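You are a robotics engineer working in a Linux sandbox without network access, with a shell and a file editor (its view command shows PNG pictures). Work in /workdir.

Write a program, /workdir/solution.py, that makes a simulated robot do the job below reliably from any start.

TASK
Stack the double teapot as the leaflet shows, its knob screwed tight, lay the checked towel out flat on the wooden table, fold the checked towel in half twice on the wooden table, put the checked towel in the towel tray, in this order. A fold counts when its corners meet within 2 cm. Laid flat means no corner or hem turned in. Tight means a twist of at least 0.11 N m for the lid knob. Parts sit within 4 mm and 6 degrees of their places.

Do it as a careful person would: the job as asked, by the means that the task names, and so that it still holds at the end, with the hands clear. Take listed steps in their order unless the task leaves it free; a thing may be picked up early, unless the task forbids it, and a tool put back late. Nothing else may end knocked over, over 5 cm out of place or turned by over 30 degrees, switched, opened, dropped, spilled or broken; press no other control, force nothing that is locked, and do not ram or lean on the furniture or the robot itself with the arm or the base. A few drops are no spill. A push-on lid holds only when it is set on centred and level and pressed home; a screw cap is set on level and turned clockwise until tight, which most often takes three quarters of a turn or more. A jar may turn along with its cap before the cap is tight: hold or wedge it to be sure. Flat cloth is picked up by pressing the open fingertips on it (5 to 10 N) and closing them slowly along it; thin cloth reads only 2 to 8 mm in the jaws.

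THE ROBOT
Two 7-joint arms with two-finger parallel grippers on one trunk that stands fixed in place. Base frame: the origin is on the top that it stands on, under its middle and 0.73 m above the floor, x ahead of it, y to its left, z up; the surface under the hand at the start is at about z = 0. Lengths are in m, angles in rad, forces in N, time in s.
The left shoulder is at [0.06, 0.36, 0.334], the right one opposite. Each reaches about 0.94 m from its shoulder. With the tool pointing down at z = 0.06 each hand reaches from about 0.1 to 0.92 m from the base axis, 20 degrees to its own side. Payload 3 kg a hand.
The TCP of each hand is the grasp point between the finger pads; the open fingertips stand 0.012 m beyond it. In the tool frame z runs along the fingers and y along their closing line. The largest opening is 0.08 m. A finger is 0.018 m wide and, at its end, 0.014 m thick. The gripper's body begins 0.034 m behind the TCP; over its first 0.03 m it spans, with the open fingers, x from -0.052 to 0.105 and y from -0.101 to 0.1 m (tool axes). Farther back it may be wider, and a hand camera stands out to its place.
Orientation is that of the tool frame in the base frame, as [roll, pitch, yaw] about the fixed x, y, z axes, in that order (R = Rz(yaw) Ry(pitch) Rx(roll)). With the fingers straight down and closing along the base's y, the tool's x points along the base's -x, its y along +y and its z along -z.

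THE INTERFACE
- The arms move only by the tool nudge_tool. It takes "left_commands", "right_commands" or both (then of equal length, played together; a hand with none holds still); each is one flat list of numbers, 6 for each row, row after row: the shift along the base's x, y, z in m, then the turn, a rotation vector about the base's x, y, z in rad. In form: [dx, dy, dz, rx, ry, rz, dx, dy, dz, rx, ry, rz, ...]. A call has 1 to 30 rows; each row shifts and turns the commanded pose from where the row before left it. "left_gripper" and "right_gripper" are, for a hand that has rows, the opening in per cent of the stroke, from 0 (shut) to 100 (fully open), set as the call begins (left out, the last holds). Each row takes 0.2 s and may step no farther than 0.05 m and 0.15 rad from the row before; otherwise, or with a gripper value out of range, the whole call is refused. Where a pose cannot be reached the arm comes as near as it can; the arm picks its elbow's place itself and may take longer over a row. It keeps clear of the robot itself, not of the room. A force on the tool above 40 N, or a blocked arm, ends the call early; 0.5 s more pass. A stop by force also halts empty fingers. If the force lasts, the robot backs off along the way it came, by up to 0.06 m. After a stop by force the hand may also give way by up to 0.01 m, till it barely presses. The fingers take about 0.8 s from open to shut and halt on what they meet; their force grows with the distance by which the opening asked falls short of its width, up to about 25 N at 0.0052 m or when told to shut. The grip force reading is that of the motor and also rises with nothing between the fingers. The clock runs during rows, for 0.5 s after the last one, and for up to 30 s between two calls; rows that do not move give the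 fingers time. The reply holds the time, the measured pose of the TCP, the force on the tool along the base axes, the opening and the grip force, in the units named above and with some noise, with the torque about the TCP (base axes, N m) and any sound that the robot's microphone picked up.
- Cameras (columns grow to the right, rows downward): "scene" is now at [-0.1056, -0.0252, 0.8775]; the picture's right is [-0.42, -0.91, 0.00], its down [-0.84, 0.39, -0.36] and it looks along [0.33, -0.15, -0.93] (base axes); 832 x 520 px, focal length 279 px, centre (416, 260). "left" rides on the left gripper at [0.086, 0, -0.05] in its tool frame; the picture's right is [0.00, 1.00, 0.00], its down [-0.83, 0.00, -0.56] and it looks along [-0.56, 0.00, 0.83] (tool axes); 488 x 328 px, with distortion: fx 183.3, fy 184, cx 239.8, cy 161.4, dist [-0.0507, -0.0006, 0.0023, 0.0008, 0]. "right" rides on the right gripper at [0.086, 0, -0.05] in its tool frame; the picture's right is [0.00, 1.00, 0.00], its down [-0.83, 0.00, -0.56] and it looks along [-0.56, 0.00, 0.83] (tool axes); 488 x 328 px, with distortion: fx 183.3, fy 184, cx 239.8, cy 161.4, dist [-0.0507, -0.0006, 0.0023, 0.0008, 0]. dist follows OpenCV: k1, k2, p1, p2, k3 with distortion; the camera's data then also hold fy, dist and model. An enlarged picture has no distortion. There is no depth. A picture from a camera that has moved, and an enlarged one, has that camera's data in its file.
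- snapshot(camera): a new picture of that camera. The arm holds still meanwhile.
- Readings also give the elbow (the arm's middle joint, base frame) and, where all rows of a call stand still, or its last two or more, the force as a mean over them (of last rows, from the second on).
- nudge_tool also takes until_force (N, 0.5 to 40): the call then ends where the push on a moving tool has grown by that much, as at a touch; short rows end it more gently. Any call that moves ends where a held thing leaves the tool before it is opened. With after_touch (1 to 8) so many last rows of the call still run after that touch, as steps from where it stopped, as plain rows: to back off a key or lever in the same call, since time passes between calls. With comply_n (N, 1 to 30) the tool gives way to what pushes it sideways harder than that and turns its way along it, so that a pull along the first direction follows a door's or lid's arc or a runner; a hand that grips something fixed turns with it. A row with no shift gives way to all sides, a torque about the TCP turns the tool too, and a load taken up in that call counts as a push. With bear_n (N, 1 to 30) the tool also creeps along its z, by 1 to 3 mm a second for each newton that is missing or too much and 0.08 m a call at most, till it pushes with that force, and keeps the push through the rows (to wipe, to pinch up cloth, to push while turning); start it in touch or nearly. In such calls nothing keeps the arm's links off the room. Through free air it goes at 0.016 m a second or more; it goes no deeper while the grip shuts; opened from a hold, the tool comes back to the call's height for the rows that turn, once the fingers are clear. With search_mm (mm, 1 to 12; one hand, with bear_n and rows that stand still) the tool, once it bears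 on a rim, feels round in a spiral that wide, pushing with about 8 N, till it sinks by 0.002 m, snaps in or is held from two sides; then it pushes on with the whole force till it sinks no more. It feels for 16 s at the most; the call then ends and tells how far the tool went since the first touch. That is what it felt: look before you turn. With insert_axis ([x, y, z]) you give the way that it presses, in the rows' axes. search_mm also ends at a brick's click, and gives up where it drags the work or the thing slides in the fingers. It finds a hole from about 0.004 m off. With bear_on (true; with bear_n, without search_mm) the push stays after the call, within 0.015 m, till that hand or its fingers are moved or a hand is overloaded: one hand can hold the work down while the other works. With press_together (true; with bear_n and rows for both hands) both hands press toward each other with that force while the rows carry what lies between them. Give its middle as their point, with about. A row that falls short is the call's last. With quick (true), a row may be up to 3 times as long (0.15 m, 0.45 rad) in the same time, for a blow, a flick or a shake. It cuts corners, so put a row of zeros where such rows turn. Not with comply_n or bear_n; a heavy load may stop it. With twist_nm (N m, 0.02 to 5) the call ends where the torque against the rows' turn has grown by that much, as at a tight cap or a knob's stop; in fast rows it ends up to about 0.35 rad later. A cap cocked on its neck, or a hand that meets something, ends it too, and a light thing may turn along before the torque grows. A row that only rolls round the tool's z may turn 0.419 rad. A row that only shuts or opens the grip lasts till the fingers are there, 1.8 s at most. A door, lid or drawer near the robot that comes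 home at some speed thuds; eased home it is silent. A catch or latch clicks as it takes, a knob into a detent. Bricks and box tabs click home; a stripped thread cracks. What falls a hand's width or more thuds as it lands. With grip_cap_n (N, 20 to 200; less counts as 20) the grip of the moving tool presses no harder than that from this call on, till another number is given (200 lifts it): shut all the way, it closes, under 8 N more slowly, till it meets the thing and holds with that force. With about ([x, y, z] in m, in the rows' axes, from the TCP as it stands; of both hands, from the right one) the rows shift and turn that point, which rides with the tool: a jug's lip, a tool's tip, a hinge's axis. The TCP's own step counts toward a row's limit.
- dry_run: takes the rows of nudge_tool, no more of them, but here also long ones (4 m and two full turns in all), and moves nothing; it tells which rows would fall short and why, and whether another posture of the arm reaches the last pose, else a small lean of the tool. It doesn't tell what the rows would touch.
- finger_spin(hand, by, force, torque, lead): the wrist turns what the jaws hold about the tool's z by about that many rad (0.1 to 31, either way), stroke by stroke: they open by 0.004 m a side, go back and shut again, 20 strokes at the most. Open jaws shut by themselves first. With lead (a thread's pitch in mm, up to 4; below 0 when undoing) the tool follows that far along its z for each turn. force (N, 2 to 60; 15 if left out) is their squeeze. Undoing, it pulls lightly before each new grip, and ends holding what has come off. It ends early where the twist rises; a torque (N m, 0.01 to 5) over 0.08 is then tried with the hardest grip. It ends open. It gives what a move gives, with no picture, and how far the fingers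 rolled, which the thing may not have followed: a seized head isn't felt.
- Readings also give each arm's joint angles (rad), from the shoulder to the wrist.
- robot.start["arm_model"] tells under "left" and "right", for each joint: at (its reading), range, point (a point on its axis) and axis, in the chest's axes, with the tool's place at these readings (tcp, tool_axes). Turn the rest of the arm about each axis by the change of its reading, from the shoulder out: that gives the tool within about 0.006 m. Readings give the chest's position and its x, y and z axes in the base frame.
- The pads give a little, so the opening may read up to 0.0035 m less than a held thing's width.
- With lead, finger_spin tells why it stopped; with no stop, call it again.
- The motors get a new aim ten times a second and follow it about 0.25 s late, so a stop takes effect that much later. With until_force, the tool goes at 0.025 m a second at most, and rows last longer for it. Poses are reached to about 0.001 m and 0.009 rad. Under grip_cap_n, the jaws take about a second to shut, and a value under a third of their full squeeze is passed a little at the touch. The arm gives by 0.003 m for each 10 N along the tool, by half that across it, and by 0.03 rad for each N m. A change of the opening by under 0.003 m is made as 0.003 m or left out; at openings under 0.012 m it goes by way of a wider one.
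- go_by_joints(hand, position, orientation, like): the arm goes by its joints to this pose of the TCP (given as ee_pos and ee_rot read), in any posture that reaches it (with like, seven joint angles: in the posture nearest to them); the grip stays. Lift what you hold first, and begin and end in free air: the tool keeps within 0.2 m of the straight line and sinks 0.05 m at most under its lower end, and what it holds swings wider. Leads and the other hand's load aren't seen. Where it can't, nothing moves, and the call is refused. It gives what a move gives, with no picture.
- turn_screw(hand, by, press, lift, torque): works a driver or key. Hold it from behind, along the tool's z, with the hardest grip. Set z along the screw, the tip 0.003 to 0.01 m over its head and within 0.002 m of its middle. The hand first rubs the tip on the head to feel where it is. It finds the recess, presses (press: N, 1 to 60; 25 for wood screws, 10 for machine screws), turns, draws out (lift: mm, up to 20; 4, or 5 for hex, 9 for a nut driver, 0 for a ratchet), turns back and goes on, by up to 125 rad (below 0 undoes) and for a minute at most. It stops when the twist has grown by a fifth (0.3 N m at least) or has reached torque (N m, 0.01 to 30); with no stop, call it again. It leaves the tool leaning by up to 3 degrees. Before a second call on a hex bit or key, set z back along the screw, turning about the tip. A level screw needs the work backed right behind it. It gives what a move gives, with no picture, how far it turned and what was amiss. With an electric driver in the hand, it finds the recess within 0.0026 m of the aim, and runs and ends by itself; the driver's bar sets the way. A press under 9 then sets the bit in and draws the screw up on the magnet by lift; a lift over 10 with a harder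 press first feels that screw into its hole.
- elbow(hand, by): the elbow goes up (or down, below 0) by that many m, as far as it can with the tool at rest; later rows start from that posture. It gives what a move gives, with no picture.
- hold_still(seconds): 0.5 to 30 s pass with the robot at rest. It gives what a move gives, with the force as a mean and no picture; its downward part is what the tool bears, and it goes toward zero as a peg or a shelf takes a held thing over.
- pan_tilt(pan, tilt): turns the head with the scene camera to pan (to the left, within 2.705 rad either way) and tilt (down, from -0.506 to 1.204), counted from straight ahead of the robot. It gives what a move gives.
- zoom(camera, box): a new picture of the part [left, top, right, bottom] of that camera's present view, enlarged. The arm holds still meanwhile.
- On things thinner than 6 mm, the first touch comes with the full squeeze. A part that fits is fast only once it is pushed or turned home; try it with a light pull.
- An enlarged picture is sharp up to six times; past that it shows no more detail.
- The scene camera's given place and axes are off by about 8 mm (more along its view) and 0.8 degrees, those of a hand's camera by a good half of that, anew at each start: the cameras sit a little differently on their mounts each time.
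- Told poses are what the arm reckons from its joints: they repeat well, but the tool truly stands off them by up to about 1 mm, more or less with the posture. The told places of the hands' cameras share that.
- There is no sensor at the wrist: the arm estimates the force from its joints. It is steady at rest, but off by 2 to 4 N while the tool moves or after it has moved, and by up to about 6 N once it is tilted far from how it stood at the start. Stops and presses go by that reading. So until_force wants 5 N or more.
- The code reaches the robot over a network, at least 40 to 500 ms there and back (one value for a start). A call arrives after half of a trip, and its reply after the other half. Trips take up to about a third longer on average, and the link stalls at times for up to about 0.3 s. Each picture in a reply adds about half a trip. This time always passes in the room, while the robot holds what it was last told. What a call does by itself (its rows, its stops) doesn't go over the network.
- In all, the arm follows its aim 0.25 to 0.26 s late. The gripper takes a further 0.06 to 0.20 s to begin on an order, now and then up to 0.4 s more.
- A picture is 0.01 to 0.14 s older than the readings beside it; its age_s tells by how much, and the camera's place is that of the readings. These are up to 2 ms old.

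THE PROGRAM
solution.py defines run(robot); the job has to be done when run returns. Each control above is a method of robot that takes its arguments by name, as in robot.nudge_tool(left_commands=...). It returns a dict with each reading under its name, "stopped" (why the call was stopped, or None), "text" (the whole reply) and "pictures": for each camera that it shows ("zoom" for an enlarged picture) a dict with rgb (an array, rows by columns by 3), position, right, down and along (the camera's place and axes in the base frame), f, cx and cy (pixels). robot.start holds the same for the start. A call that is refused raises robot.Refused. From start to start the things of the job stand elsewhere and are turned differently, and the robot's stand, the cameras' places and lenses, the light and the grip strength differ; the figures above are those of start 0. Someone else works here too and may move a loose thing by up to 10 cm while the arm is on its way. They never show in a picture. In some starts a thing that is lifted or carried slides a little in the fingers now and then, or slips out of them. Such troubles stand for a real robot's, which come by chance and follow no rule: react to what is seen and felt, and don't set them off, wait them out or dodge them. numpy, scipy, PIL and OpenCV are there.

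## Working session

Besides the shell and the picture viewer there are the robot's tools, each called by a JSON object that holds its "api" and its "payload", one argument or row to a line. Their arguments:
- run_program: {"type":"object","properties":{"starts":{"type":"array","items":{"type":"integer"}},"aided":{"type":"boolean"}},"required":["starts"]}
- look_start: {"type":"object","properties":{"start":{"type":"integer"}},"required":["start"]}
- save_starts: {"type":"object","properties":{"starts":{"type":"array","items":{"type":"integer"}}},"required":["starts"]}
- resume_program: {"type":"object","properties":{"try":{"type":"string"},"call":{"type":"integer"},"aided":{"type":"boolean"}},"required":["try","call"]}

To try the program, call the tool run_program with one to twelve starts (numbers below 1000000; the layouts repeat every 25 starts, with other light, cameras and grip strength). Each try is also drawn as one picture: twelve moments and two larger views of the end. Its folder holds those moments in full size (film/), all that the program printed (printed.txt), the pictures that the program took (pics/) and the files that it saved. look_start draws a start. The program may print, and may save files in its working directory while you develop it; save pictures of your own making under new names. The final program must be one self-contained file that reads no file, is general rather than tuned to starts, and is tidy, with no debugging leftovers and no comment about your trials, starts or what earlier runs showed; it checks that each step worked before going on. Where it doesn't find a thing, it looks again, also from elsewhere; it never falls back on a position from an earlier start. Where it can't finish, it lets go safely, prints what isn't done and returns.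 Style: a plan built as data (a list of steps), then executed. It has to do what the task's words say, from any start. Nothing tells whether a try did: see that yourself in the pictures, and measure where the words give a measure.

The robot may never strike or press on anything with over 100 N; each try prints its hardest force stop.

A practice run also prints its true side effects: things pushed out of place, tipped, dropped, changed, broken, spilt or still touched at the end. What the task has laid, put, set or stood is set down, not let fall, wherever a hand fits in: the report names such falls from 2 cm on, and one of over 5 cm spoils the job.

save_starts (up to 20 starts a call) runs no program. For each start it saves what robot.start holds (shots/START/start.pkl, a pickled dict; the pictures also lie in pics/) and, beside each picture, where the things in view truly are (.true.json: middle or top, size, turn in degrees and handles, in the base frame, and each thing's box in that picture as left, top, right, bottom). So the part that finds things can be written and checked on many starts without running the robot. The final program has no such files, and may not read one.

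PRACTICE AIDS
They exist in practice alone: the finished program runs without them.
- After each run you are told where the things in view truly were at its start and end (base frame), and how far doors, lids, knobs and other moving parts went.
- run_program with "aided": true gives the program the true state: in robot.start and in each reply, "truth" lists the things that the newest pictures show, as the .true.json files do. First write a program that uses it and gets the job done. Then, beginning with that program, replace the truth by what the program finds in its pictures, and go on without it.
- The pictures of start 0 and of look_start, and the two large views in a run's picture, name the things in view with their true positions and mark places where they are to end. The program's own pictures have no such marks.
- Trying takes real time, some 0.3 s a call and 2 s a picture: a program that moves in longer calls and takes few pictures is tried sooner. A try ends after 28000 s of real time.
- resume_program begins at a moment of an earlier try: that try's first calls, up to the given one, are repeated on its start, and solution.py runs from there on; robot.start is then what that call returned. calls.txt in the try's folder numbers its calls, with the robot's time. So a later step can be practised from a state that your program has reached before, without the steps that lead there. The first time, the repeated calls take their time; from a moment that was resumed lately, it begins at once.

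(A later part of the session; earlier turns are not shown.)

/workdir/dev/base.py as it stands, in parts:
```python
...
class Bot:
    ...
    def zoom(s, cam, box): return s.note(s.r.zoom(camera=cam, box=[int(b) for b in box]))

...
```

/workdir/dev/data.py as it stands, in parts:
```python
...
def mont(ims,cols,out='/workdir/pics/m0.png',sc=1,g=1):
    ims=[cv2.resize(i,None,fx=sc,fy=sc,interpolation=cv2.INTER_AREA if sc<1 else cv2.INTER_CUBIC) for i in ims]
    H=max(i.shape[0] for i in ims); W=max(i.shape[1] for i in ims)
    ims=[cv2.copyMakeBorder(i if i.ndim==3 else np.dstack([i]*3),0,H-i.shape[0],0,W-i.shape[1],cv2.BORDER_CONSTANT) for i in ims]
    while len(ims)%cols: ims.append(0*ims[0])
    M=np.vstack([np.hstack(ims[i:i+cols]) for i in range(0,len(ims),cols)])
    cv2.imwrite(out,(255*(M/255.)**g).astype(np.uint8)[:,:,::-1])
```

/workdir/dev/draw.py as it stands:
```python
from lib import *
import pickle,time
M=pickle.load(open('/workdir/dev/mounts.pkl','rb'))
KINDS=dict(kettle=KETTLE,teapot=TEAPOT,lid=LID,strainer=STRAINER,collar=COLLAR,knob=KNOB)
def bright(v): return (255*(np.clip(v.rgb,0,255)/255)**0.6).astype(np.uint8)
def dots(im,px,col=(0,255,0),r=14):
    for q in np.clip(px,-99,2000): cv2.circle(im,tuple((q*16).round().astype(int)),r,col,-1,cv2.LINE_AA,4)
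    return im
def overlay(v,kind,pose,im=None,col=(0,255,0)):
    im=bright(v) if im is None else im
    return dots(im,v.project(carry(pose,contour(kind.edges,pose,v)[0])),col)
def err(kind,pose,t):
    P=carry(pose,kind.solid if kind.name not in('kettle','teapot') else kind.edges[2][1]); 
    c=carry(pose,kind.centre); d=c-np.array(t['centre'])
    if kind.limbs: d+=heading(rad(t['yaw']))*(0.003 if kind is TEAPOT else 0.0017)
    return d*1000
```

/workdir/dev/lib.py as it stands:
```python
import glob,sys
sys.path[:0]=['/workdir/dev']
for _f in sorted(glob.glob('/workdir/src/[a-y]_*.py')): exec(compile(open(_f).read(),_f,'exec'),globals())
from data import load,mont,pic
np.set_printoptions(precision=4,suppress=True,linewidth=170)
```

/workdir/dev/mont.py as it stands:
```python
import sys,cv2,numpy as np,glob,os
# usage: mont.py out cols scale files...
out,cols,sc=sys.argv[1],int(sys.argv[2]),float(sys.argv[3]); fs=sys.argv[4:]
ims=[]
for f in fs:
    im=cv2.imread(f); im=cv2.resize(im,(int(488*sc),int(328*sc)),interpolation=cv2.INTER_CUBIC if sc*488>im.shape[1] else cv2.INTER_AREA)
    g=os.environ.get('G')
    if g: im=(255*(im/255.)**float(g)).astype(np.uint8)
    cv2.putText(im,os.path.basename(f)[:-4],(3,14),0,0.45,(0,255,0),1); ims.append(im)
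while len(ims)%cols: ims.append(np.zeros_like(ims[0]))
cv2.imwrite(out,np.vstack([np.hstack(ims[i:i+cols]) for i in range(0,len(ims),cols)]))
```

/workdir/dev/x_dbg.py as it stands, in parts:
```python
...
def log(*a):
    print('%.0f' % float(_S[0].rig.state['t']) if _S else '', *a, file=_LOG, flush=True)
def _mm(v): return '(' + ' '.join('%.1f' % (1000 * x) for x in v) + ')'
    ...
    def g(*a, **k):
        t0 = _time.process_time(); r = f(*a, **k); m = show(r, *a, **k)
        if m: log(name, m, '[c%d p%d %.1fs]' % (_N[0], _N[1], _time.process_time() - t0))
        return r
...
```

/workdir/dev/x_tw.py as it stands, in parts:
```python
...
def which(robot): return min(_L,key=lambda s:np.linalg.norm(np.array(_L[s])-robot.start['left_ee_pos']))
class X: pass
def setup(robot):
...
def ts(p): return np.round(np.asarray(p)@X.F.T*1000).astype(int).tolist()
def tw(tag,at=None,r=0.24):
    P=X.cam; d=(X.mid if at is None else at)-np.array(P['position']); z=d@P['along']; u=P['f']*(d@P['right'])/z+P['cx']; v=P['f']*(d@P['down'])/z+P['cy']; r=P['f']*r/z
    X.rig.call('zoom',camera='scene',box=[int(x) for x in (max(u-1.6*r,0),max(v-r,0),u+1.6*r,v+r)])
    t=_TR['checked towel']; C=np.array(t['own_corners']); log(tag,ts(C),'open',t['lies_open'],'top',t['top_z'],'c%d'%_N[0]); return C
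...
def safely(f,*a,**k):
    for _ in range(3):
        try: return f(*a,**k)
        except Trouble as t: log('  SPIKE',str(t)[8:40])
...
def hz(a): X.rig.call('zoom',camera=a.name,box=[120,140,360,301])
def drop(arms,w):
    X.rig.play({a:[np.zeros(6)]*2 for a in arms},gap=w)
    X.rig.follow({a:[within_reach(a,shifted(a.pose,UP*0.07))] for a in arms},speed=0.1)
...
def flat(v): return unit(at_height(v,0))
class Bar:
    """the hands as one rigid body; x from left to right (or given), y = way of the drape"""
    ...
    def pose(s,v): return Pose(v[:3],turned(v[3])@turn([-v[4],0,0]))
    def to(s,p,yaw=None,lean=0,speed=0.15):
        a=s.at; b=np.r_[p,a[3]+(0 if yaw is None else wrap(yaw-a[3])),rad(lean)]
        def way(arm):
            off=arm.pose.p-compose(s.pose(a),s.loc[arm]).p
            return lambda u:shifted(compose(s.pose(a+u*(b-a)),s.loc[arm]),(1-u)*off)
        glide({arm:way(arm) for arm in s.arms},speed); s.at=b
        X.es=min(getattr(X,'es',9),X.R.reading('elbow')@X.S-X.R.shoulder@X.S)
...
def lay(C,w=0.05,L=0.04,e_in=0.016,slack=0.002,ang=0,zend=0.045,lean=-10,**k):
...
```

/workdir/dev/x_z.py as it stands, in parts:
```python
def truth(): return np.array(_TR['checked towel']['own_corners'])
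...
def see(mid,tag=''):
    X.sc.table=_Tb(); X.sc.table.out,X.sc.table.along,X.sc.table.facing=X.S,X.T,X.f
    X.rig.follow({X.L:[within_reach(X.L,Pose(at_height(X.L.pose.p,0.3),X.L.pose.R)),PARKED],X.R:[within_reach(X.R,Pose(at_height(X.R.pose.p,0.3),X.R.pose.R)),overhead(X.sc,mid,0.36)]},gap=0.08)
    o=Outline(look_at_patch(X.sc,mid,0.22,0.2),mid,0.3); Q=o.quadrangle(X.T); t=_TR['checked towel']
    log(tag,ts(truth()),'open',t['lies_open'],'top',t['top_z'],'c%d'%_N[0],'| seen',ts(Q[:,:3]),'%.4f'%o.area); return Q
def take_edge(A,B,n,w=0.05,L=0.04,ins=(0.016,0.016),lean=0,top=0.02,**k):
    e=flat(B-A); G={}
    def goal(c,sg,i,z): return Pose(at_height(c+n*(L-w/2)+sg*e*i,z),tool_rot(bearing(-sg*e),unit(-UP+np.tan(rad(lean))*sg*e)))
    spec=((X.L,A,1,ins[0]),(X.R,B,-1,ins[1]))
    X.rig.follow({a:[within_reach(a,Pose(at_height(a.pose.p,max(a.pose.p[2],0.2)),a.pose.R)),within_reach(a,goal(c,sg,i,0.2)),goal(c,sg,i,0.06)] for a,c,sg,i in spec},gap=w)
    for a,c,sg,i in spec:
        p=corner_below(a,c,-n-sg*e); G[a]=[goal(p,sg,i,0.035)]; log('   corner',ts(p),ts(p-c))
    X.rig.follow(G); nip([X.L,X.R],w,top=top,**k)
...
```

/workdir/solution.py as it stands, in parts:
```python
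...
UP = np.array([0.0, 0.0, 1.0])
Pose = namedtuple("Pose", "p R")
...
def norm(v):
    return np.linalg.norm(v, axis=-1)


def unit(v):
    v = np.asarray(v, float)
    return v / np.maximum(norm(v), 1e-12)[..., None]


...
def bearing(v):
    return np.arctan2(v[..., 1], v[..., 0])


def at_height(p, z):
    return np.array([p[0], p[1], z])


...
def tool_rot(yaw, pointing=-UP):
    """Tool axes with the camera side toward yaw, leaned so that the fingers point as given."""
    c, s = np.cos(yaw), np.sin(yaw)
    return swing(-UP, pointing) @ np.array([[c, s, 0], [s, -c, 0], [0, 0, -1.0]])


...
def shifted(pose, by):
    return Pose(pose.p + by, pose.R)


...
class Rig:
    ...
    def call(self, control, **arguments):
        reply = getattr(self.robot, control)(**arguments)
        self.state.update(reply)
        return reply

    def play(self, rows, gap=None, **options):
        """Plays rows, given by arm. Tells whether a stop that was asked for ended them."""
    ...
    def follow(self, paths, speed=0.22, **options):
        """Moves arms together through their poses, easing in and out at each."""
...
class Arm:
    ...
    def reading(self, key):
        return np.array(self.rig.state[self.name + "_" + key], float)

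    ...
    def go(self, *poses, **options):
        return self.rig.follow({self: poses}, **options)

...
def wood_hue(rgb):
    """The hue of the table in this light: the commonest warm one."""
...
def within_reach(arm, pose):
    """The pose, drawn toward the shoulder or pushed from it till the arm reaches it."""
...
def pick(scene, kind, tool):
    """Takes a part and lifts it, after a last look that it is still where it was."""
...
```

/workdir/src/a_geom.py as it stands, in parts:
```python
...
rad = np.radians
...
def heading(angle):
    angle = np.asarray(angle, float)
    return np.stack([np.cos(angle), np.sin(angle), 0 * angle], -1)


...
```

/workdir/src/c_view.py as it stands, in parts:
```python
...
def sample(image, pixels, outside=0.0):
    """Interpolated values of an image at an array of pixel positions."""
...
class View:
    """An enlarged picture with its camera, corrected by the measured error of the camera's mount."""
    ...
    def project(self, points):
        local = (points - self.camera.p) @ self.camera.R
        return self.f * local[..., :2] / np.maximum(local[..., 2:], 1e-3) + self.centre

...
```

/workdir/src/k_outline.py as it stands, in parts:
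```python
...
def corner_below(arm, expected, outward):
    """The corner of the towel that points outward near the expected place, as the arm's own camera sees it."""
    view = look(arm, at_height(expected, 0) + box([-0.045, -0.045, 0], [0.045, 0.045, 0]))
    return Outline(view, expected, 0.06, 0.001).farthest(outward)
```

View /workdir/pics/m0.png

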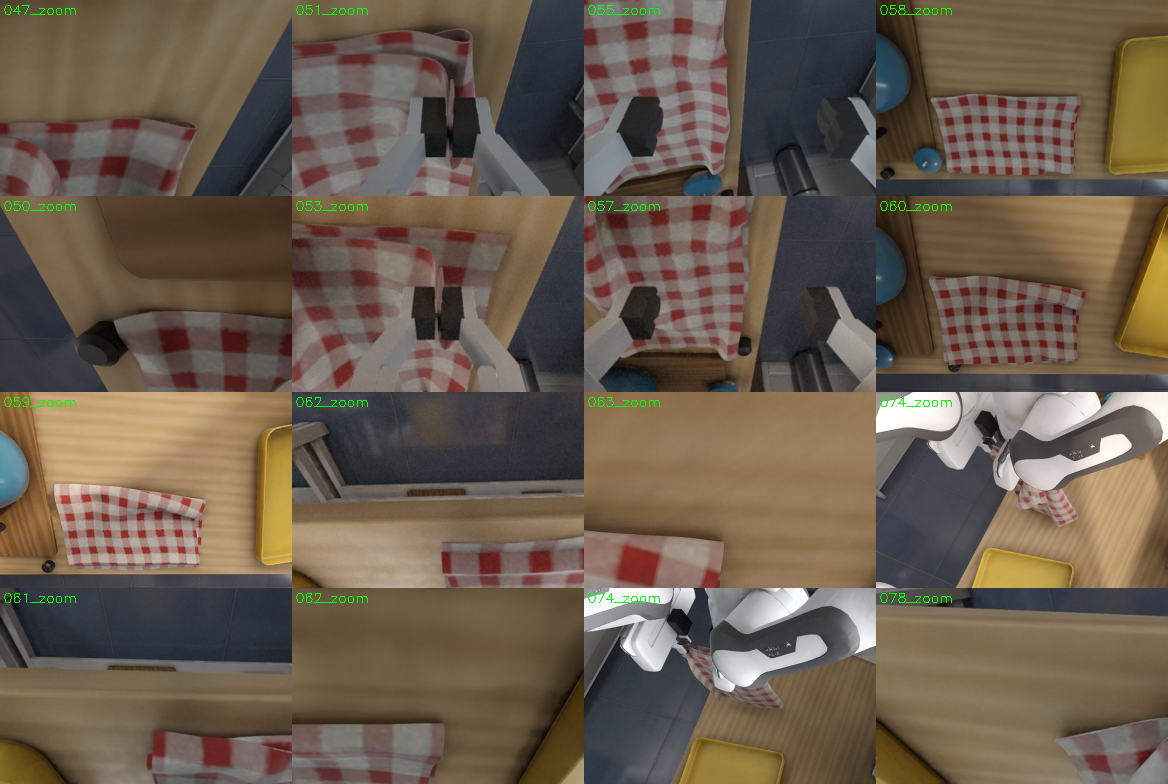

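```bash
cd /workdir; cat > dev/t_flat.py <<'E'
from draw import *
import re
ims=[]
for s in (1,3,7,17,21):
    f=f'/workdir/runs/036_start{s}/pics/028_zoom.png'
    fs=[f for f in sorted(glob.glob(f'/workdir/runs/036_start{s}/pics/*zoom.png')) if pic(f)['rgb'].shape[1]==488]
    v=View(pic(fs[0]),np.zeros(6),np.array([0.24,-0.4])); S,T=heading(rad(45)),heading(rad(-45))
    C=np.array(eval(re.search(r'flat (\[\[.*?\]\])',open(f'/workdir/runs/036_start{s}/log.txt').read()).group(1)))/1000; m=C.mean(0)
    t,sv=np.meshgrid(np.arange(-0.18,0.18,0.001),np.arange(0.22,-0.22,-0.001)); P=(m[0]+t)[...,None]*T+(m[1]+sv)[...,None]*S
    im=sample(v.rgb,v.project(P)); ims.append((255*np.clip(im/np.percentile(im,99.5),0,1)).astype(np.uint8))
mont(ims[:4],4,sc=0.85)
E
cd dev; python t_flat.py
```

```text
(no output)
```

View /workdir/pics/m0.png

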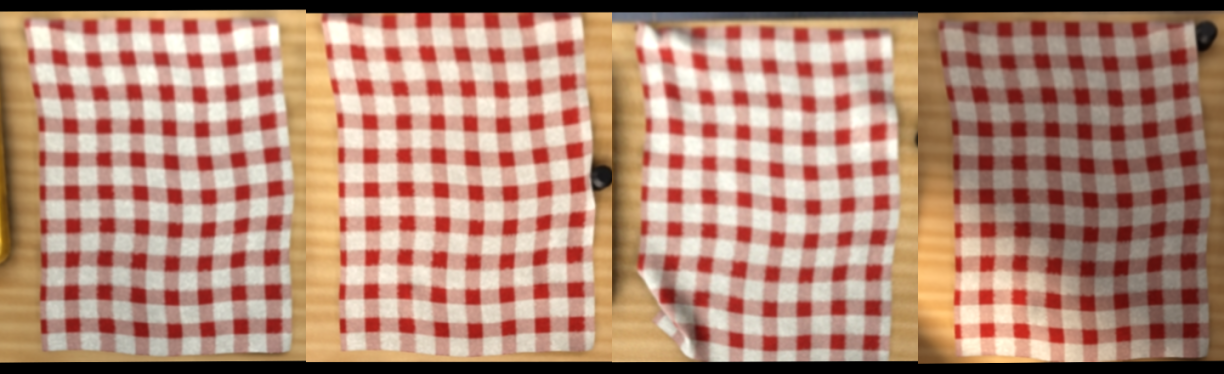

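```bash
cd /workdir
cat > dev/x_p.py <<'E'
def sweep_fold1(Q,late=0.0,zend=0.035,ahead=(0.034,0.022),ins=(0.016,0.016),lean=-10):
    take_edge(Q[3],Q[2],flat(Q[0]+Q[1]-Q[2]-Q[3])); bar=Bar([X.L,X.R],slack=0.002); t=X.t=min((X.t0+X.t1)/2,X.t1-0.23)-0.018; y=X.S; e=X.T; yaw=bearing(e)
    P=lambda s,z,dt=0:e*(t+dt)+y*(X.edge+s)+UP*z
    bar.to(P(-0.1,0.3),yaw); bar.to(P(0.04,0.40)); bar.to(P(0.04,0.33)); bar.to(P(-0.16,0.33),speed=0.1); log('   swept',ts(tw('sw')[1:3]))
    bar.to(P(-0.06-0.2-late,0.17-late),speed=0.1)
    bar.to(P(-0.06-0.075,zend+0.035,0.018),lean=0.5*lean,speed=0.08)
    want=[corner_below(a,a.pose.p+y*0.075-s*e*i,y-s*e) for a,s,i in zip(bar.arms,(1,-1),ins)]; log('   lower',ts(want),'true',ts(truth()[1:3]))
    R=bar.pose(np.r_[0,0,0,yaw,rad(lean)]).R
    P={a:at_height(c-y*h+s*e*i,zend) for a,c,s,i,h in zip(bar.arms,want,(1,-1),ins,ahead)}
    X.rig.follow({a:[Pose(P[a],R@bar.loc[a].R)] for a in bar.arms},speed=0.06)
    X.rig.play({a:[np.r_[y*0.01,0,0,0]]*2+[np.zeros(6)] for a in bar.arms},gap=0.07)
    drop(bar.arms,0.07); Q=see((want[0]+want[1])/2-y*0.1,'f1'); C=truth(); log('ERR1',[ts(C[i]-C[j]) for i,j in ((0,1),(3,2))]); return Q
def scoop(spec,w=0.05,out=0.01,ins=0.016,tilt=0,press=0.001,steps=1,walk=0,tilt2=None,top=0.024):
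    """spec: {arm:(corner, inward n, along-edge inward e)}; walk=1: inner finger stays, -1: outer stays"""
    def goal(c,n,e,z,w=w,tilt=tilt): return Pose(at_height(c+n*(w/2-out)+e*ins,z),tool_rot(bearing(-e),unit(-UP+n*np.tan(rad(tilt)))))
    X.rig.follow({a:[within_reach(a,Pose(at_height(a.pose.p,max(a.pose.p[2],0.2)),a.pose.R)),within_reach(a,goal(*s,0.2)),goal(*s,0.06)] for a,s in spec.items()},gap=w)
    C={a:corner_below(a,c,-n-e) for a,(c,n,e) in spec.items()}; arms=list(spec)
    X.rig.follow({a:[goal(C[a],n,e,0.035)] for a,(c,n,e) in spec.items()})
    for a in arms:
        for f in (5,6,7):
            safely(a.nudge,UP*(0.007-a.pose.p[2]),int((a.pose.p[2]-0.007)/0.003)+1,until_force=f)
            if a.pose.p[2]<top-0.002: break
    zs=[a.pose.p[2] for a in arms]; safely(X.rig.play,{a:[np.r_[-UP*press,0,0,0]]+[np.zeros(6)]*2 for a in arms}); F=[a.reading('wrist_force')[2] for a in arms]; G=[]
    for k in range(1,steps+1):
        d=0 if tilt2 is None else rad(tilt2-tilt)/steps
        safely(X.rig.play,{a:[np.r_[n*walk*w/2/steps-UP*d*(w*(1-k/steps))/2*0,np.cross(-UP,n)*d]] for a,(c,n,e) in spec.items()},gap=w*(1-k/steps)); G.append([round(float(a.reading('wrist_force')[2])) for a in arms])
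    safely(X.rig.play,{a:[np.zeros(6)] for a in arms},gap=0)
    X.rig.follow({a:[shifted(a.pose,UP*0.05+spec[a][1]*0.02)] for a in arms},speed=0.08)
    for a in arms: hz(a)
    T=truth()
    for i,a in enumerate(arms):
        c,n,e=spec[a]; near=np.argsort(norm((T-a.pose.p)[:,:2]))[:2]; near=sorted(near,key=lambda j:j in (1,2))
        log('  SCOOP',a.name[0],'z%.1f F%.1f'%(1000*zs[i],F[i]),[g[i] for g in G],'gap %.1f'%(1000*a.gap),*['c%d'%j+_mm((T[j]-a.pose.p)@np.array([n,e,UP]).T) for j in near])
def trial(**k):
    C=truth(); A,B=(C[0]+C[1])/2,(C[2]+C[3])/2; n=flat(B-A); e=np.cross(n,UP); log('trial',k)
    scoop({X.L:(A,n,e),X.R:(B,-n,e)},**k)
def woods(robot):
    X.R.wood=wood_hue(X.rig.call('snapshot',camera='right')['pictures']['right']['rgb']); X.L.wood=wood_hue(X.rig.call('snapshot',camera='left')['pictures']['left']['rgb'])
E
cat > dev/x_e.py <<'E'
def run(robot):
  try:
    setup(robot); s=which(robot); C=tw('start'); woods(robot)
    C=lay(C); Q=see(C.mean(0),'flat')
    Q=sweep_fold1(Q,late={1:0,4:-0.01,9:0.01,20:0,22:-0.02}[s])
    trial(**{1:dict(w=0.044,out=0.004,tilt=3),4:dict(w=0.044,out=-0.008,press=0.002,steps=5),9:dict(w=0.044,out=0.004,tilt=3,steps=5,walk=1,tilt2=6),20:dict(w=0.06,out=0.004,tilt=2.5,steps=6),22:dict(w=0.05,out=0.01,press=0.002,steps=5)}[s])
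  except (Trouble,SystemExit) as t: log('END',t)
E
./mk dev/x_dbg.py dev/x_tw.py dev/x_z.py dev/x_p.py dev/x_e.py; python -c "import ast;ast.parse(open('solution.py').read())"
```

```text
(no output)
```

{"api": "run_program", "payload": {
  "starts": [1,4,9,20,22],
  "aided": true
}}

```text
start 1: the program ran to its end; ended at 111 s after 61 calls; force stops 0; side effects: none; picture: runs/037_start1/film.png
truly, at the start (base frame, m): enamel kettle middle [0.594, -0.351, 0.06], turned 45.0 degrees; enamel teapot middle [0.713, -0.506, 0.05], turned -25.0 degrees; tea strainer middle [0.798, -0.398, 0.038], turned -105.0 degrees; teapot lid middle [0.673, -0.174, 0.03], turned -22.0 degrees; knob collar middle [0.882, -0.442, 0.004], turned 75.0 degrees; lid knob middle [0.779, -0.221, 0.01], turned 25.0 degrees; checked towel middle [0.381, -0.181, 0.01], its own corners [[0.566, -0.15, 0.001], [0.346, 0.016, 0.001], [0.379, -0.189, 0.013], [0.4, -0.386, 0.002]], 60% lying open; wooden table top [0.301, -0.286, 0.0], turned 135.0 degrees; towel tray top [0.246, 0.097, 0.004], turned 139.0 degrees; teapot leaflet middle [0.485, -0.632, 0.133], turned 126.0 degrees; drying board middle [0.658, -0.375, 0.005], turned 135.0 degrees
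truly, at the end (base frame, m): enamel kettle middle [0.594, -0.351, 0.06], turned 45.0 degrees; enamel teapot middle [0.713, -0.506, 0.05], turned -25.0 degrees; tea strainer middle [0.798, -0.398, 0.038], turned -105.0 degrees; teapot lid middle [0.673, -0.174, 0.03], turned -22.0 degrees; knob collar middle [0.882, -0.442, 0.004], turned 75.0 degrees; lid knob middle [0.779, -0.221, 0.01], turned 25.0 degrees; checked towel middle [0.421, -0.097, 0.004], its own corners [[0.395, 0.074, 0.001], [0.379, 0.057, 0.001], [0.577, -0.122, 0.002], [0.583, -0.115, 0.001]], 49% lying open; wooden table top [0.301, -0.286, 0.0], turned 135.0 degrees; towel tray top [0.267, 0.089, 0.004], turned 136.0 degrees; towel tray middle [0.267, 0.089, 0.015], turned 136.0 degrees; drying board middle [0.658, -0.375, 0.005], turned 135.0 degrees

start 4: the program ran to its end; ended at 126 s after 64 calls; force stops 0; side effects: check towel is still touched; picture: runs/037_start4/film.png
truly, at the start (base frame, m): enamel kettle middle [0.577, -0.32, 0.06], turned 46.0 degrees; enamel teapot middle [0.664, -0.449, 0.05], turned 46.0 degrees; tea strainer middle [0.853, -0.41, 0.026], turned 29.0 degrees; teapot lid middle [0.734, -0.272, 0.03], turned 136.0 degrees; knob collar middle [0.445, -0.237, 0.004], turned 134.0 degrees; lid knob middle [0.782, -0.232, 0.01], turned -175.0 degrees; checked towel middle [0.381, -0.027, 0.01], its own corners [[0.568, -0.008, 0.001], [0.358, 0.173, 0.001], [0.378, -0.034, 0.013], [0.386, -0.232, 0.002]], 60% lying open; wooden table top [0.265, -0.251, 0.0], turned 135.0 degrees; towel tray top [0.193, 0.149, 0.004], turned 146.0 degrees; teapot leaflet middle [0.469, -0.655, 0.133], turned 119.0 degrees; drying board middle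 [0.641, -0.342, 0.005], turned 136.0 degrees
truly, at the end (base frame, m): enamel kettle middle [0.577, -0.32, 0.06], turned 46.0 degrees; enamel teapot middle [0.664, -0.449, 0.05], turned 46.0 degrees; tea strainer middle [0.853, -0.41, 0.026], turned 29.0 degrees; teapot lid middle [0.734, -0.272, 0.03], turned 136.0 degrees; knob collar middle [0.445, -0.237, 0.004], turned 134.0 degrees; lid knob middle [0.782, -0.232, 0.01], turned -175.0 degrees; checked towel middle [0.399, -0.062, 0.012], its own corners [[0.396, 0.091, 0.037], [0.34, 0.095, 0.001], [0.555, -0.099, 0.004], [0.537, -0.063, 0.036]], 50% lying open; wooden table top [0.265, -0.251, 0.0], turned 135.0 degrees; towel tray top [0.193, 0.149, 0.004], turned 146.0 degrees; towel tray middle [0.193, 0.149, 0.015], turned 146.0 degrees; drying board middle [0.641, -0.342, 0.005], turned 136.0 degrees

start 9: the program ran to its end; ended at 23 s after 12 calls; force stops 0; side effects: check towel is still touched; picture: runs/037_start9/film.png
truly, at the start (base frame, m): enamel kettle middle [0.523, -0.28, 0.06], turned 45.0 degrees; enamel teapot middle [0.608, -0.411, 0.05], turned 45.0 degrees; tea strainer middle [0.743, -0.435, 0.028], turned 123.0 degrees; teapot lid middle [0.653, -0.172, 0.03], turned -129.0 degrees; knob collar middle [0.801, -0.359, 0.004], turned 76.0 degrees; lid knob middle [0.719, -0.314, 0.02], turned 67.0 degrees; checked towel middle [0.354, -0.063, 0.01], its own corners [[0.539, -0.028, 0.001], [0.317, 0.134, 0.001], [0.353, -0.07, 0.013], [0.375, -0.267, 0.002]], 59% lying open; wooden table top [0.23, -0.216, 0.0], turned 135.0 degrees; towel tray top [0.164, 0.176, 0.004], turned 123.0 degrees; teapot leaflet middle [0.409, -0.563, 0.133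], turned 140.0 degrees; drying board middle [0.587, -0.304, 0.005], turned 135.0 degrees
truly, at the end (base frame, m): enamel kettle middle [0.529, -0.279, 0.06], turned 45.0 degrees; enamel teapot middle [0.608, -0.411, 0.05], turned 45.0 degrees; tea strainer middle [0.743, -0.435, 0.028], turned 123.0 degrees; teapot lid middle [0.653, -0.172, 0.03], turned -129.0 degrees; knob collar middle [0.801, -0.359, 0.004], turned 76.0 degrees; lid knob middle [0.719, -0.314, 0.02], turned 67.0 degrees; checked towel middle [0.356, -0.064, 0.01], its own corners [[0.525, -0.02, 0.012], [0.317, 0.134, 0.001], [0.353, -0.071, 0.013], [0.382, -0.271, 0.002]], 61% lying open; wooden table top [0.23, -0.216, 0.0], turned 135.0 degrees; towel tray top [0.164, 0.176, 0.004], turned 123.0 degrees; drying board middle [0.587, -0.304, 0.005], turned 135.0 degrees; teapot leaflet middle [0.409, -0.563, 0.133], turned 140.0 degrees; towel tray middle [0.164, 0.176, 0.015], turned 123.0 degrees

start 20: the program ran to its end; ended at 110 s after 65 calls; force stops 1, the hardest at 40 N; side effects: check towel is still touched; picture: runs/037_start20/film.png
truly, at the start (base frame, m): enamel kettle middle [0.558, -0.316, 0.06], turned 45.0 degrees; enamel teapot middle [0.643, -0.446, 0.05], turned 45.0 degrees; tea strainer middle [0.657, -0.111, 0.032], turned -81.0 degrees; teapot lid middle [0.716, -0.271, 0.03], turned 135.0 degrees; knob collar middle [0.87, -0.397, 0.004], turned -78.0 degrees; lid knob middle [0.828, -0.282, 0.01], turned -8.0 degrees; checked towel middle [0.353, -0.118, 0.01], its own corners [[0.54, -0.094, 0.001], [0.33, 0.08, 0.001], [0.351, -0.127, 0.013], [0.363, -0.323, 0.002]], 60% lying open; wooden table top [0.265, -0.251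, 0.0], turned 135.0 degrees; towel tray top [0.134, 0.15, 0.004], turned 136.0 degrees; drying board middle [0.622, -0.339, 0.005], turned 135.0 degrees; teapot leaflet middle [0.472, -0.639, 0.133], turned 145.0 degrees
truly, at the end (base frame, m): enamel kettle middle [0.558, -0.316, 0.06], turned 45.0 degrees; enamel teapot middle [0.643, -0.446, 0.05], turned 45.0 degrees; tea strainer middle [0.657, -0.111, 0.032], turned -81.0 degrees; teapot lid middle [0.716, -0.271, 0.03], turned 135.0 degrees; knob collar middle [0.87, -0.397, 0.004], turned -78.0 degrees; lid knob middle [0.828, -0.282, 0.01], turned -8.0 degrees; checked towel middle [0.388, -0.051, 0.013], its own corners [[0.392, 0.095, 0.062], [0.335, 0.101, 0.001], [0.542, -0.089, 0.002], [0.53, -0.064, 0.047]], 50% lying open; wooden table top [0.265, -0.251, 0.0], turned 135.0 degrees; towel tray top [0.134, 0.15, 0.004], turned 136.0 degrees; towel tray middle [0.134, 0.15, 0.015], turned 136.0 degrees; drying board middle [0.622, -0.339, 0.005], turned 135.0 degrees

start 22: the program ran to its end; ended at 113 s after 64 calls; force stops 1, the hardest at 40 N; side effects: check towel is still touched; picture: runs/037_start22/film.png
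truly, at the start (base frame, m): enamel kettle middle [0.57, -0.386, 0.06], turned 46.0 degrees; enamel teapot middle [0.658, -0.515, 0.05], turned 46.0 degrees; tea strainer middle [0.864, -0.374, 0.028], turned 30.0 degrees; teapot lid middle [0.727, -0.338, 0.03], turned 136.0 degrees; knob collar middle [0.816, -0.602, 0.004], turned 1.0 degrees; lid knob middle [0.605, -0.183, 0.01], turned 104.0 degrees; checked towel middle [0.352, -0.211, 0.01], its own corners [[0.537, -0.18, 0.001], [0.318, -0.013, 0.001], [0.351, -0.219, 0.013], [0.37, -0.415, 0.002]], 60% lying open; wooden table top [0.265, -0.322, 0.0], turned 135.0 degrees; towel tray top [0.175, 0.12, 0.004], turned 137.0 degrees; teapot leaflet middle [0.481, -0.71, 0.133], turned 143.0 degrees
truly, at the end (base frame, m): enamel kettle middle [0.57, -0.386, 0.06], turned 46.0 degrees; enamel teapot middle [0.658, -0.515, 0.05], turned 46.0 degrees; tea strainer middle [0.864, -0.374, 0.028], turned 30.0 degrees; teapot lid middle [0.727, -0.338, 0.03], turned 136.0 degrees; knob collar middle [0.816, -0.602, 0.004], turned 1.0 degrees; lid knob middle [0.605, -0.183, 0.01], turned 104.0 degrees; checked towel middle [0.391, -0.117, 0.016], its own corners [[0.384, 0.022, 0.067], [0.363, 0.005, 0.049], [0.547, -0.155, 0.01], [0.534, -0.132, 0.064]], 45% lying open; wooden table top [0.265, -0.322, 0.0], turned 135.0 degrees; towel tray top [0.175, 0.12, 0.004], turned 137.0 degrees; towel tray middle [0.175, 0.12, 0.015], turned 137.0 degrees; drying board middle [0.635, -0.409, 0.005], turned 136.0 degrees
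```

```bash
cd /workdir; ./lg 037 190 | grep -v -e ' start ' -e '^[0-9]* hang' -e sides -e SPIKE -e 'call [0-9]* in row' -e 'f1 hang' -e '^[0-9]* flat.*seen' -e 'corner' -e '    l \[' -e ' sw ' | sed 's/, /,/g'
```

```text
-- 037_start1
20   pinch l z13.9 F3.1 gap 2.4>2.4 r z14.4 F4.5 gap 2.8>2.8
46 flat [[232,400,1],[254,12,1],[544,13,1],[524,402,1]] open 1.0 top 0.01 c21
65   pinch l z14.1 F5.8 gap 2.4>2.4 r z14.8 F3.8 gap 2.4>2.4
74    swept [[211,310,1],[501,320,6]]
80    lower [[223,314,0],[499,321,0]] true [[211,310,1],[501,319,6]]
91 f1 [[213,329,1],[211,310,1],[502,320,5],[502,325,2]] open 0.52 top 0.021 c47 | seen [[224,137,0],[524,142,0],[508,328,0],[218,329,0]] 0.0583
91 ERR1 [[2,19,0],[0,6,-3]]
91 trial {'w': 0.044,'out': 0.004,'tilt': 3}
111   SCOOP l z43.9 F2.0 [0] gap 0.0 c0(-30.9 -16.7 -91.9) c1(-30.5 6.6 -91.9)
111   SCOOP r z17.2 F3.3 [2] gap 0.0 c3(-32.1 -24.4 -64.4) c2(-32.7 -15.2 -63.4)
-- 037_start20
16   pinch l z13.5 F2.5 gap 2.8>2.8 r z13.7 F8.8 gap 2.4>2.4
43 flat [[172,397,1],[194,8,1],[484,9,1],[462,400,1]] open 0.99 top 0.011 c22
61   pinch l z13.5 F1.5 gap 2.4>2.4 r z13.9 F2.4 gap 2.4>2.4
70    swept [[162,310,1],[451,320,5]]
76    lower [[163,311,0],[449,325,0]] true [[162,310,1],[452,319,5]]
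86 f1 [[160,338,1],[162,310,1],[452,319,4],[449,332,1]] open 0.51 top 0.022 c48 | seen [[159,142,0],[470,138,0],[454,332,0],[159,345,0]] 0.0625
86 ERR1 [[-2,28,0],[-3,13,-3]]
86 trial {'w': 0.06,'out': 0.004,'tilt': 2.5,'steps': 6}
109   SCOOP l z15.2 F1.7 [0,0,0,0,0,1] gap 8.4 c0(2.1 -25.7 -2.6) c1(-42.5 10.2 -63.6)
109   SCOOP r z16.0 F2.3 [3,3,2,2,4,9] gap 2.0 c3(-15.3 -16.5 -17.8) c2(-41.5 -7.2 -62.8)
-- 037_start22
16   pinch l z14.4 F2.4 gap 2.4>2.4 r z14.4 F8.5 gap 2.4>2.4
44 flat [[226,351,1],[248,-39,1],[538,-37,1],[517,351,1]] open 1.0 top 0.01 c22
62   pinch l z14.2 F2.2 gap 2.4>2.4 r z14.6 F3.2 gap 2.4>2.4
71    swept [[212,263,1],[501,272,6]]
77    lower [[217,257,0],[504,270,0]] true [[213,262,1],[502,272,6]]
88 f1 [[215,286,1],[211,262,1],[503,272,5],[503,284,1]] open 0.52 top 0.018 c48 | seen [[220,89,0],[517,92,0],[504,277,0],[212,284,0]] 0.0576
88 ERR1 [[4,23,0],[0,11,-4]]
88 trial {'w': 0.05,'out': 0.01,'press': 0.002,'steps': 5}
113   SCOOP l z15.0 F4.1 [4,4,4,3,2] gap 3.0 c0(3.4 -22.2 4.0) c1(0.2 4.7 -14.0)
113   SCOOP r z16.0 F4.9 [5,4,5,4,7] gap 9.6 c3(-4.0 -14.5 0.4) c2(-29.4 -7.1 -53.6)
-- 037_start4
20   pinch l z14.5 F2.3 gap 2.6>2.6 r z13.9 F4.4 gap 6.8>2.6
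47 flat [[199,401,1],[221,7,1],[511,14,1],[490,401,1]] open 0.99 top 0.012 c21
70   pinch l z14.2 F2.0 gap 3.0>3.0 r z14.3 F1.1 gap 2.6>2.6
79    swept [[175,309,1],[462,318,7]]
85    lower [[170,301,0],[466,317,0]] true [[175,309,1],[464,317,7]]
96 f1 [[174,337,1],[173,308,1],[465,320,6],[465,332,1]] open 0.52 top 0.024 c47 | seen [[178,131,0],[490,136,0],[463,327,0],[171,331,0]] 0.0600
96 ERR1 [[1,29,0],[1,12,-5]]
96 trial {'w': 0.044,'out': -0.008,'press': 0.002,'steps': 5}
125   SCOOP l z14.8 F3.9 [5,5,2,1,-1] gap 2.7 c0(-7.3 -20.6 -26.5) c1(-50.3 15.5 -62.5)
125   SCOOP r z15.2 F4.6 [5,6,6,2,1] gap 2.7 c3(-3.3 -15.7 -28.8) c2(-41.3 -2.4 -60.8)
-- 037_start9
22   pinch l z14.7 F1.1 gap 3.1>3.1 r z26.7 F0.6 gap 0.0>0.0
22 END missed
```

```bash
cd /workdir
cat > dev/x_s.py <<'E'
def touch(a,top):
    for f in (5,6,7):
        safely(a.nudge,UP*(0.007-a.pose.p[2]),int((a.pose.p[2]-0.007)/0.003)+1,until_force=f)
        if a.pose.p[2]<top: break
def scoop1(a,c,n,e,w=0.05,out=0.01,ins=0.022,tilt=8,push=0.02,steps=4,walk=0.0,cam=-1,press=0.0005,sink=1.0):
    """c corner, n inward across the edge, e inward along it. push: slide past the edge before closing; walk: hand shift per half closing (+1 inner finger stays)"""
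    th=rad(tilt); g=lambda z:Pose(at_height(c+n*(w/2-out-0.012*np.sin(th))+e*ins,z),tool_rot(bearing(cam*e),unit(-UP+n*np.tan(th))))
    a.go(within_reach(a,Pose(at_height(a.pose.p,max(a.pose.p[2],0.15)),a.pose.R)),within_reach(a,g(0.15)),g(0.035),gap=w)
    z0=0.012*np.cos(th)+(w/2+0.014)*np.sin(th); touch(a,z0+0.004); z=a.pose.p[2]; F=[a.reading('wrist_force')[2]]
    if push is not None: safely(a.nudge,n*(out+push)-UP*press,4); F.append(a.reading('wrist_force')[2]); hz(a)
    for k in range(1,steps+1):
        d=w/2/steps; safely(a.nudge,n*walk*d-UP*sink*d*np.sin(th)*(k<steps),2,gap=w*(1-k/steps)); F.append(a.reading('wrist_force')[2])
    safely(a.set_gap,0); log('  scoop',a.name[0],'z %.1f/%.1f'%(1000*z,1000*z0),np.round(F).astype(int),'gap %.1f'%(1000*a.gap))
def report(a,n,e,js): T=truth(); log('   ',a.name[0],'gap %.1f'%(1000*a.gap),*['c%d'%j+_mm((T[j]-a.pose.p)@np.array([n,e,UP]).T) for j in js])
def trial2(kl,kr):
    C=truth(); log(ts(C)); n=flat(C[2]+C[3]-C[0]-C[1]); e=np.cross(UP,n); log('trial',kl,kr)
    def outer(js,n): return n*min(C[j]@n for j in js)+e*max(C[j]@e for j in js)
    scoop1(X.L,outer((0,1),n),n,e,**kl); scoop1(X.R,outer((2,3),-n),-n,e,**kr)
    X.rig.follow({X.L:[shifted(X.L.pose,UP*0.05+n*0.02)],X.R:[shifted(X.R.pose,UP*0.05-n*0.02)]},speed=0.08); hz(X.L); hz(X.R)
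    report(X.L,n,e,(0,1)); report(X.R,-n,e,(3,2))
E
cat > dev/x_e.py <<'E'
def run(robot):
  try:
    _TR.update({'wooden table':dict(yaw=135,top=[0.301,-0.286,0]),'towel tray':dict(top=[0.246,0.097,0],yaw=139),'enamel kettle':dict(centre=[0.594,-0.351,0.06])})
    setup(robot); tw('start')
    trial2(dict(w=0.05,tilt=6,push=0.015,out=0.008),dict(w=0.05,tilt=6,push=None,walk=1,steps=5,out=0.008))
  except (Trouble,SystemExit) as t: log('END',t)
E
./mk dev/x_dbg.py dev/x_tw.py dev/x_z.py dev/x_p.py dev/x_s.py dev/x_e.py; python -c "import ast;ast.parse(open('solution.py').read())"
```

```text
(no output)
```

{"api": "resume_program", "payload": {
  "try": "034_start1",
  "call": 34,
  "aided": true
}}

```text
start 1: the program ran to its end; ended at 99 s after 14 calls; force stops 1, the hardest at 40 N; side effects: towel tray is still touched; picture: runs/038_start1/film.png
truly, at the start (base frame, m): enamel kettle middle [0.594, -0.351, 0.06], turned 45.0 degrees; enamel teapot middle [0.713, -0.506, 0.05], turned -25.0 degrees; tea strainer middle [0.798, -0.398, 0.038], turned -105.0 degrees; teapot lid middle [0.673, -0.174, 0.03], turned -22.0 degrees; knob collar middle [0.882, -0.442, 0.004], turned 75.0 degrees; lid knob middle [0.779, -0.221, 0.01], turned 25.0 degrees; checked towel middle [0.381, -0.181, 0.01], its own corners [[0.566, -0.15, 0.001], [0.346, 0.016, 0.001], [0.379, -0.189, 0.013], [0.4, -0.386, 0.002]], 60% lying open; wooden table top [0.301, -0.286, 0.0], turned 135.0 degrees; towel tray top [0.246, 0.097, 0.004], turned 139.0 degrees; teapot leaflet middle [0.485, -0.632, 0.133], turned 126.0 degrees; drying board middle [0.658, -0.375, 0.005], turned 135.0 degrees
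truly, at the end (base frame, m): enamel kettle middle [0.595, -0.352, 0.06], turned 45.0 degrees; enamel teapot middle [0.713, -0.506, 0.05], turned -25.0 degrees; tea strainer middle [0.798, -0.398, 0.038], turned -105.0 degrees; teapot lid middle [0.673, -0.174, 0.03], turned -22.0 degrees; knob collar middle [0.882, -0.442, 0.004], turned 75.0 degrees; lid knob middle [0.779, -0.221, 0.01], turned 25.0 degrees; checked towel middle [0.473, -0.077, 0.003], its own corners [[0.315, -0.056, 0.005], [0.318, -0.056, 0.023], [0.508, -0.249, 0.001], [0.501, -0.236, 0.002]], 50% lying open; wooden table top [0.301, -0.286, 0.0], turned 135.0 degrees; towel tray middle [0.276, 0.061, 0.015], turned 141.0 degrees; drying board middle [0.658, -0.375, 0.005], turned 135.0 degrees; teapot leaflet middle [0.485, -0.632, 0.133], turned 126.0 degrees
```

```bash
cd /workdir; ./lg 038 190 | sed 's/, /,/g'; G=0.7 python dev/mont.py pics/m0.png 3 0.7 $(ls runs/038_start1/pics/*zoom.png | tail -3)
```

```text
-- 038_start1
80 start [[228,185,3],[243,186,6],[535,183,1],[521,187,2]] open 0.52 top 0.018 c2
80 [[228,185,3],[243,186,6],[535,183,1],[521,187,2]]
80 trial {'w': 0.05,'tilt': 6,'push': 0.015,'out': 0.008} {'w': 0.05,'tilt': 6,'push': None,'walk': 1,'steps': 5,'out': 0.008}
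96   scoop l z 44.7/16.0 [6 7 7 8 8 6] gap 0.0
99    call 14 in row 14 (right hand): the force on the tool passed its limit at 40 N ( [] [0.5158,-0.218,0.0618]
99 END stopped in row 14 (right hand): the force on the tool passed its limit at 40 N (the readings are from after the stop); the commanded pose is now the measured one
```

View /workdir/pics/m0.png

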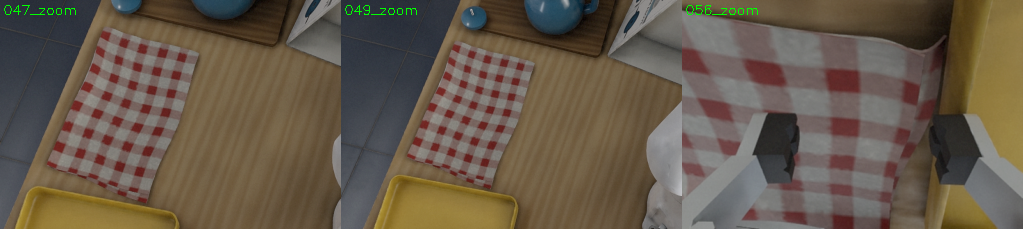

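```bash
cd /workdir; cat >> dev/x_s.py <<'E'
def trial3(kl,kr):
    C=truth(); e=flat(C[2]+C[3]-C[0]-C[1]); n=np.cross(UP,e); log('trial',kl,kr)
    def outer(js,e): return n*min(C[j]@n for j in js)+e*max(C[j]@e for j in js)
    scoop1(X.L,outer((0,1),e),n,e,**kl); scoop1(X.R,outer((2,3),-e),n,-e,cam=1,**kr)
    X.rig.follow({X.L:[shifted(X.L.pose,UP*0.05+n*0.02)],X.R:[shifted(X.R.pose,UP*0.05+n*0.02)]},speed=0.08); hz(X.L); hz(X.R)
    report(X.L,n,e,(0,1)); report(X.R,n,-e,(3,2))
def table1():
    _TR.update({'wooden table':dict(yaw=135,top=[0.301,-0.286,0]),'towel tray':dict(top=[0.246,0.097,0],yaw=139),'enamel kettle':dict(centre=[0.594,-0.351,0.06])})
E
cat > dev/x_e.py <<'E'
def run(robot):
  try:
    table1(); setup(robot); tw('start')
    trial3(dict(w=0.05,tilt=6,push=0.015,out=0.008),dict(w=0.05,tilt=6,push=None,walk=1,steps=5,out=0.008))
  except (Trouble,SystemExit) as t: log('END',t)
E
cat > mx <<'E'
./mk dev/x_dbg.py dev/x_tw.py dev/x_z.py dev/x_p.py dev/x_s.py "$@" dev/x_e.py; python -c "import ast;ast.parse(open('solution.py').read())"
E
chmod +x mx; ./mx
```

```text
(no output)
```

{"api": "resume_program", "payload": {
  "try": "034_start1",
  "call": 34,
  "aided": true
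}}

```text
start 1: the program ran to its end; ended at 114 s after 22 calls; force stops 0; side effects: check towel is still touched; picture: runs/039_start1/film.png
truly, at the start (base frame, m): enamel kettle middle [0.594, -0.351, 0.06], turned 45.0 degrees; enamel teapot middle [0.713, -0.506, 0.05], turned -25.0 degrees; tea strainer middle [0.798, -0.398, 0.038], turned -105.0 degrees; teapot lid middle [0.673, -0.174, 0.03], turned -22.0 degrees; knob collar middle [0.882, -0.442, 0.004], turned 75.0 degrees; lid knob middle [0.779, -0.221, 0.01], turned 25.0 degrees; checked towel middle [0.381, -0.181, 0.01], its own corners [[0.566, -0.15, 0.001], [0.346, 0.016, 0.001], [0.379, -0.189, 0.013], [0.4, -0.386, 0.002]], 60% lying open; wooden table top [0.301, -0.286, 0.0], turned 135.0 degrees; towel tray top [0.246, 0.097, 0.004], turned 139.0 degrees; teapot leaflet middle [0.485, -0.632, 0.133], turned 126.0 degrees; drying board middle [0.658, -0.375, 0.005], turned 135.0 degrees
truly, at the end (base frame, m): enamel kettle middle [0.594, -0.351, 0.06], turned 45.0 degrees; enamel teapot middle [0.713, -0.506, 0.05], turned -25.0 degrees; tea strainer middle [0.798, -0.398, 0.038], turned -105.0 degrees; teapot lid middle [0.673, -0.174, 0.03], turned -22.0 degrees; knob collar middle [0.882, -0.442, 0.004], turned 75.0 degrees; lid knob middle [0.779, -0.221, 0.01], turned 25.0 degrees; checked towel middle [0.491, -0.058, 0.01], its own corners [[0.313, -0.019, 0.005], [0.35, -0.004, 0.062], [0.543, -0.198, 0.071], [0.533, -0.187, 0.059]], 47% lying open; wooden table top [0.301, -0.286, 0.0], turned 135.0 degrees; towel tray top [0.246, 0.097, 0.004], turned 139.0 degrees; towel tray middle [0.246, 0.097, 0.015], turned 139.0 degrees; drying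 board middle [0.658, -0.375, 0.005], turned 135.0 degrees; teapot leaflet middle [0.485, -0.632, 0.133], turned 126.0 degrees
```

```bash
cd /workdir; ./lg 039 190 | sed 's/, /,/g'; G=0.7 python dev/mont.py pics/m0.png 3 0.7 $(ls runs/039_start1/pics/*zoom.png | tail -3)
```

```text
-- 039_start1
80 start [[228,185,3],[243,186,6],[535,183,1],[521,187,2]] open 0.52 top 0.018 c2
80 trial {'w': 0.05,'tilt': 6,'push': 0.015,'out': 0.008} {'w': 0.05,'tilt': 6,'push': None,'walk': 1,'steps': 5,'out': 0.008}
100   scoop l z 16.4/16.0 [2 1 1 1 2 3] gap 1.8
112   scoop r z 17.1/16.0 [2 3 1 4 5 6] gap 2.8
114     l gap 1.8 c0(-36.7 -30.6 -59.6) c1(0.1 -15.1 -2.6)
114     r gap 2.8 c3(0.0 -10.2 -5.9) c2(-0.7 -25.0 6.1)
```

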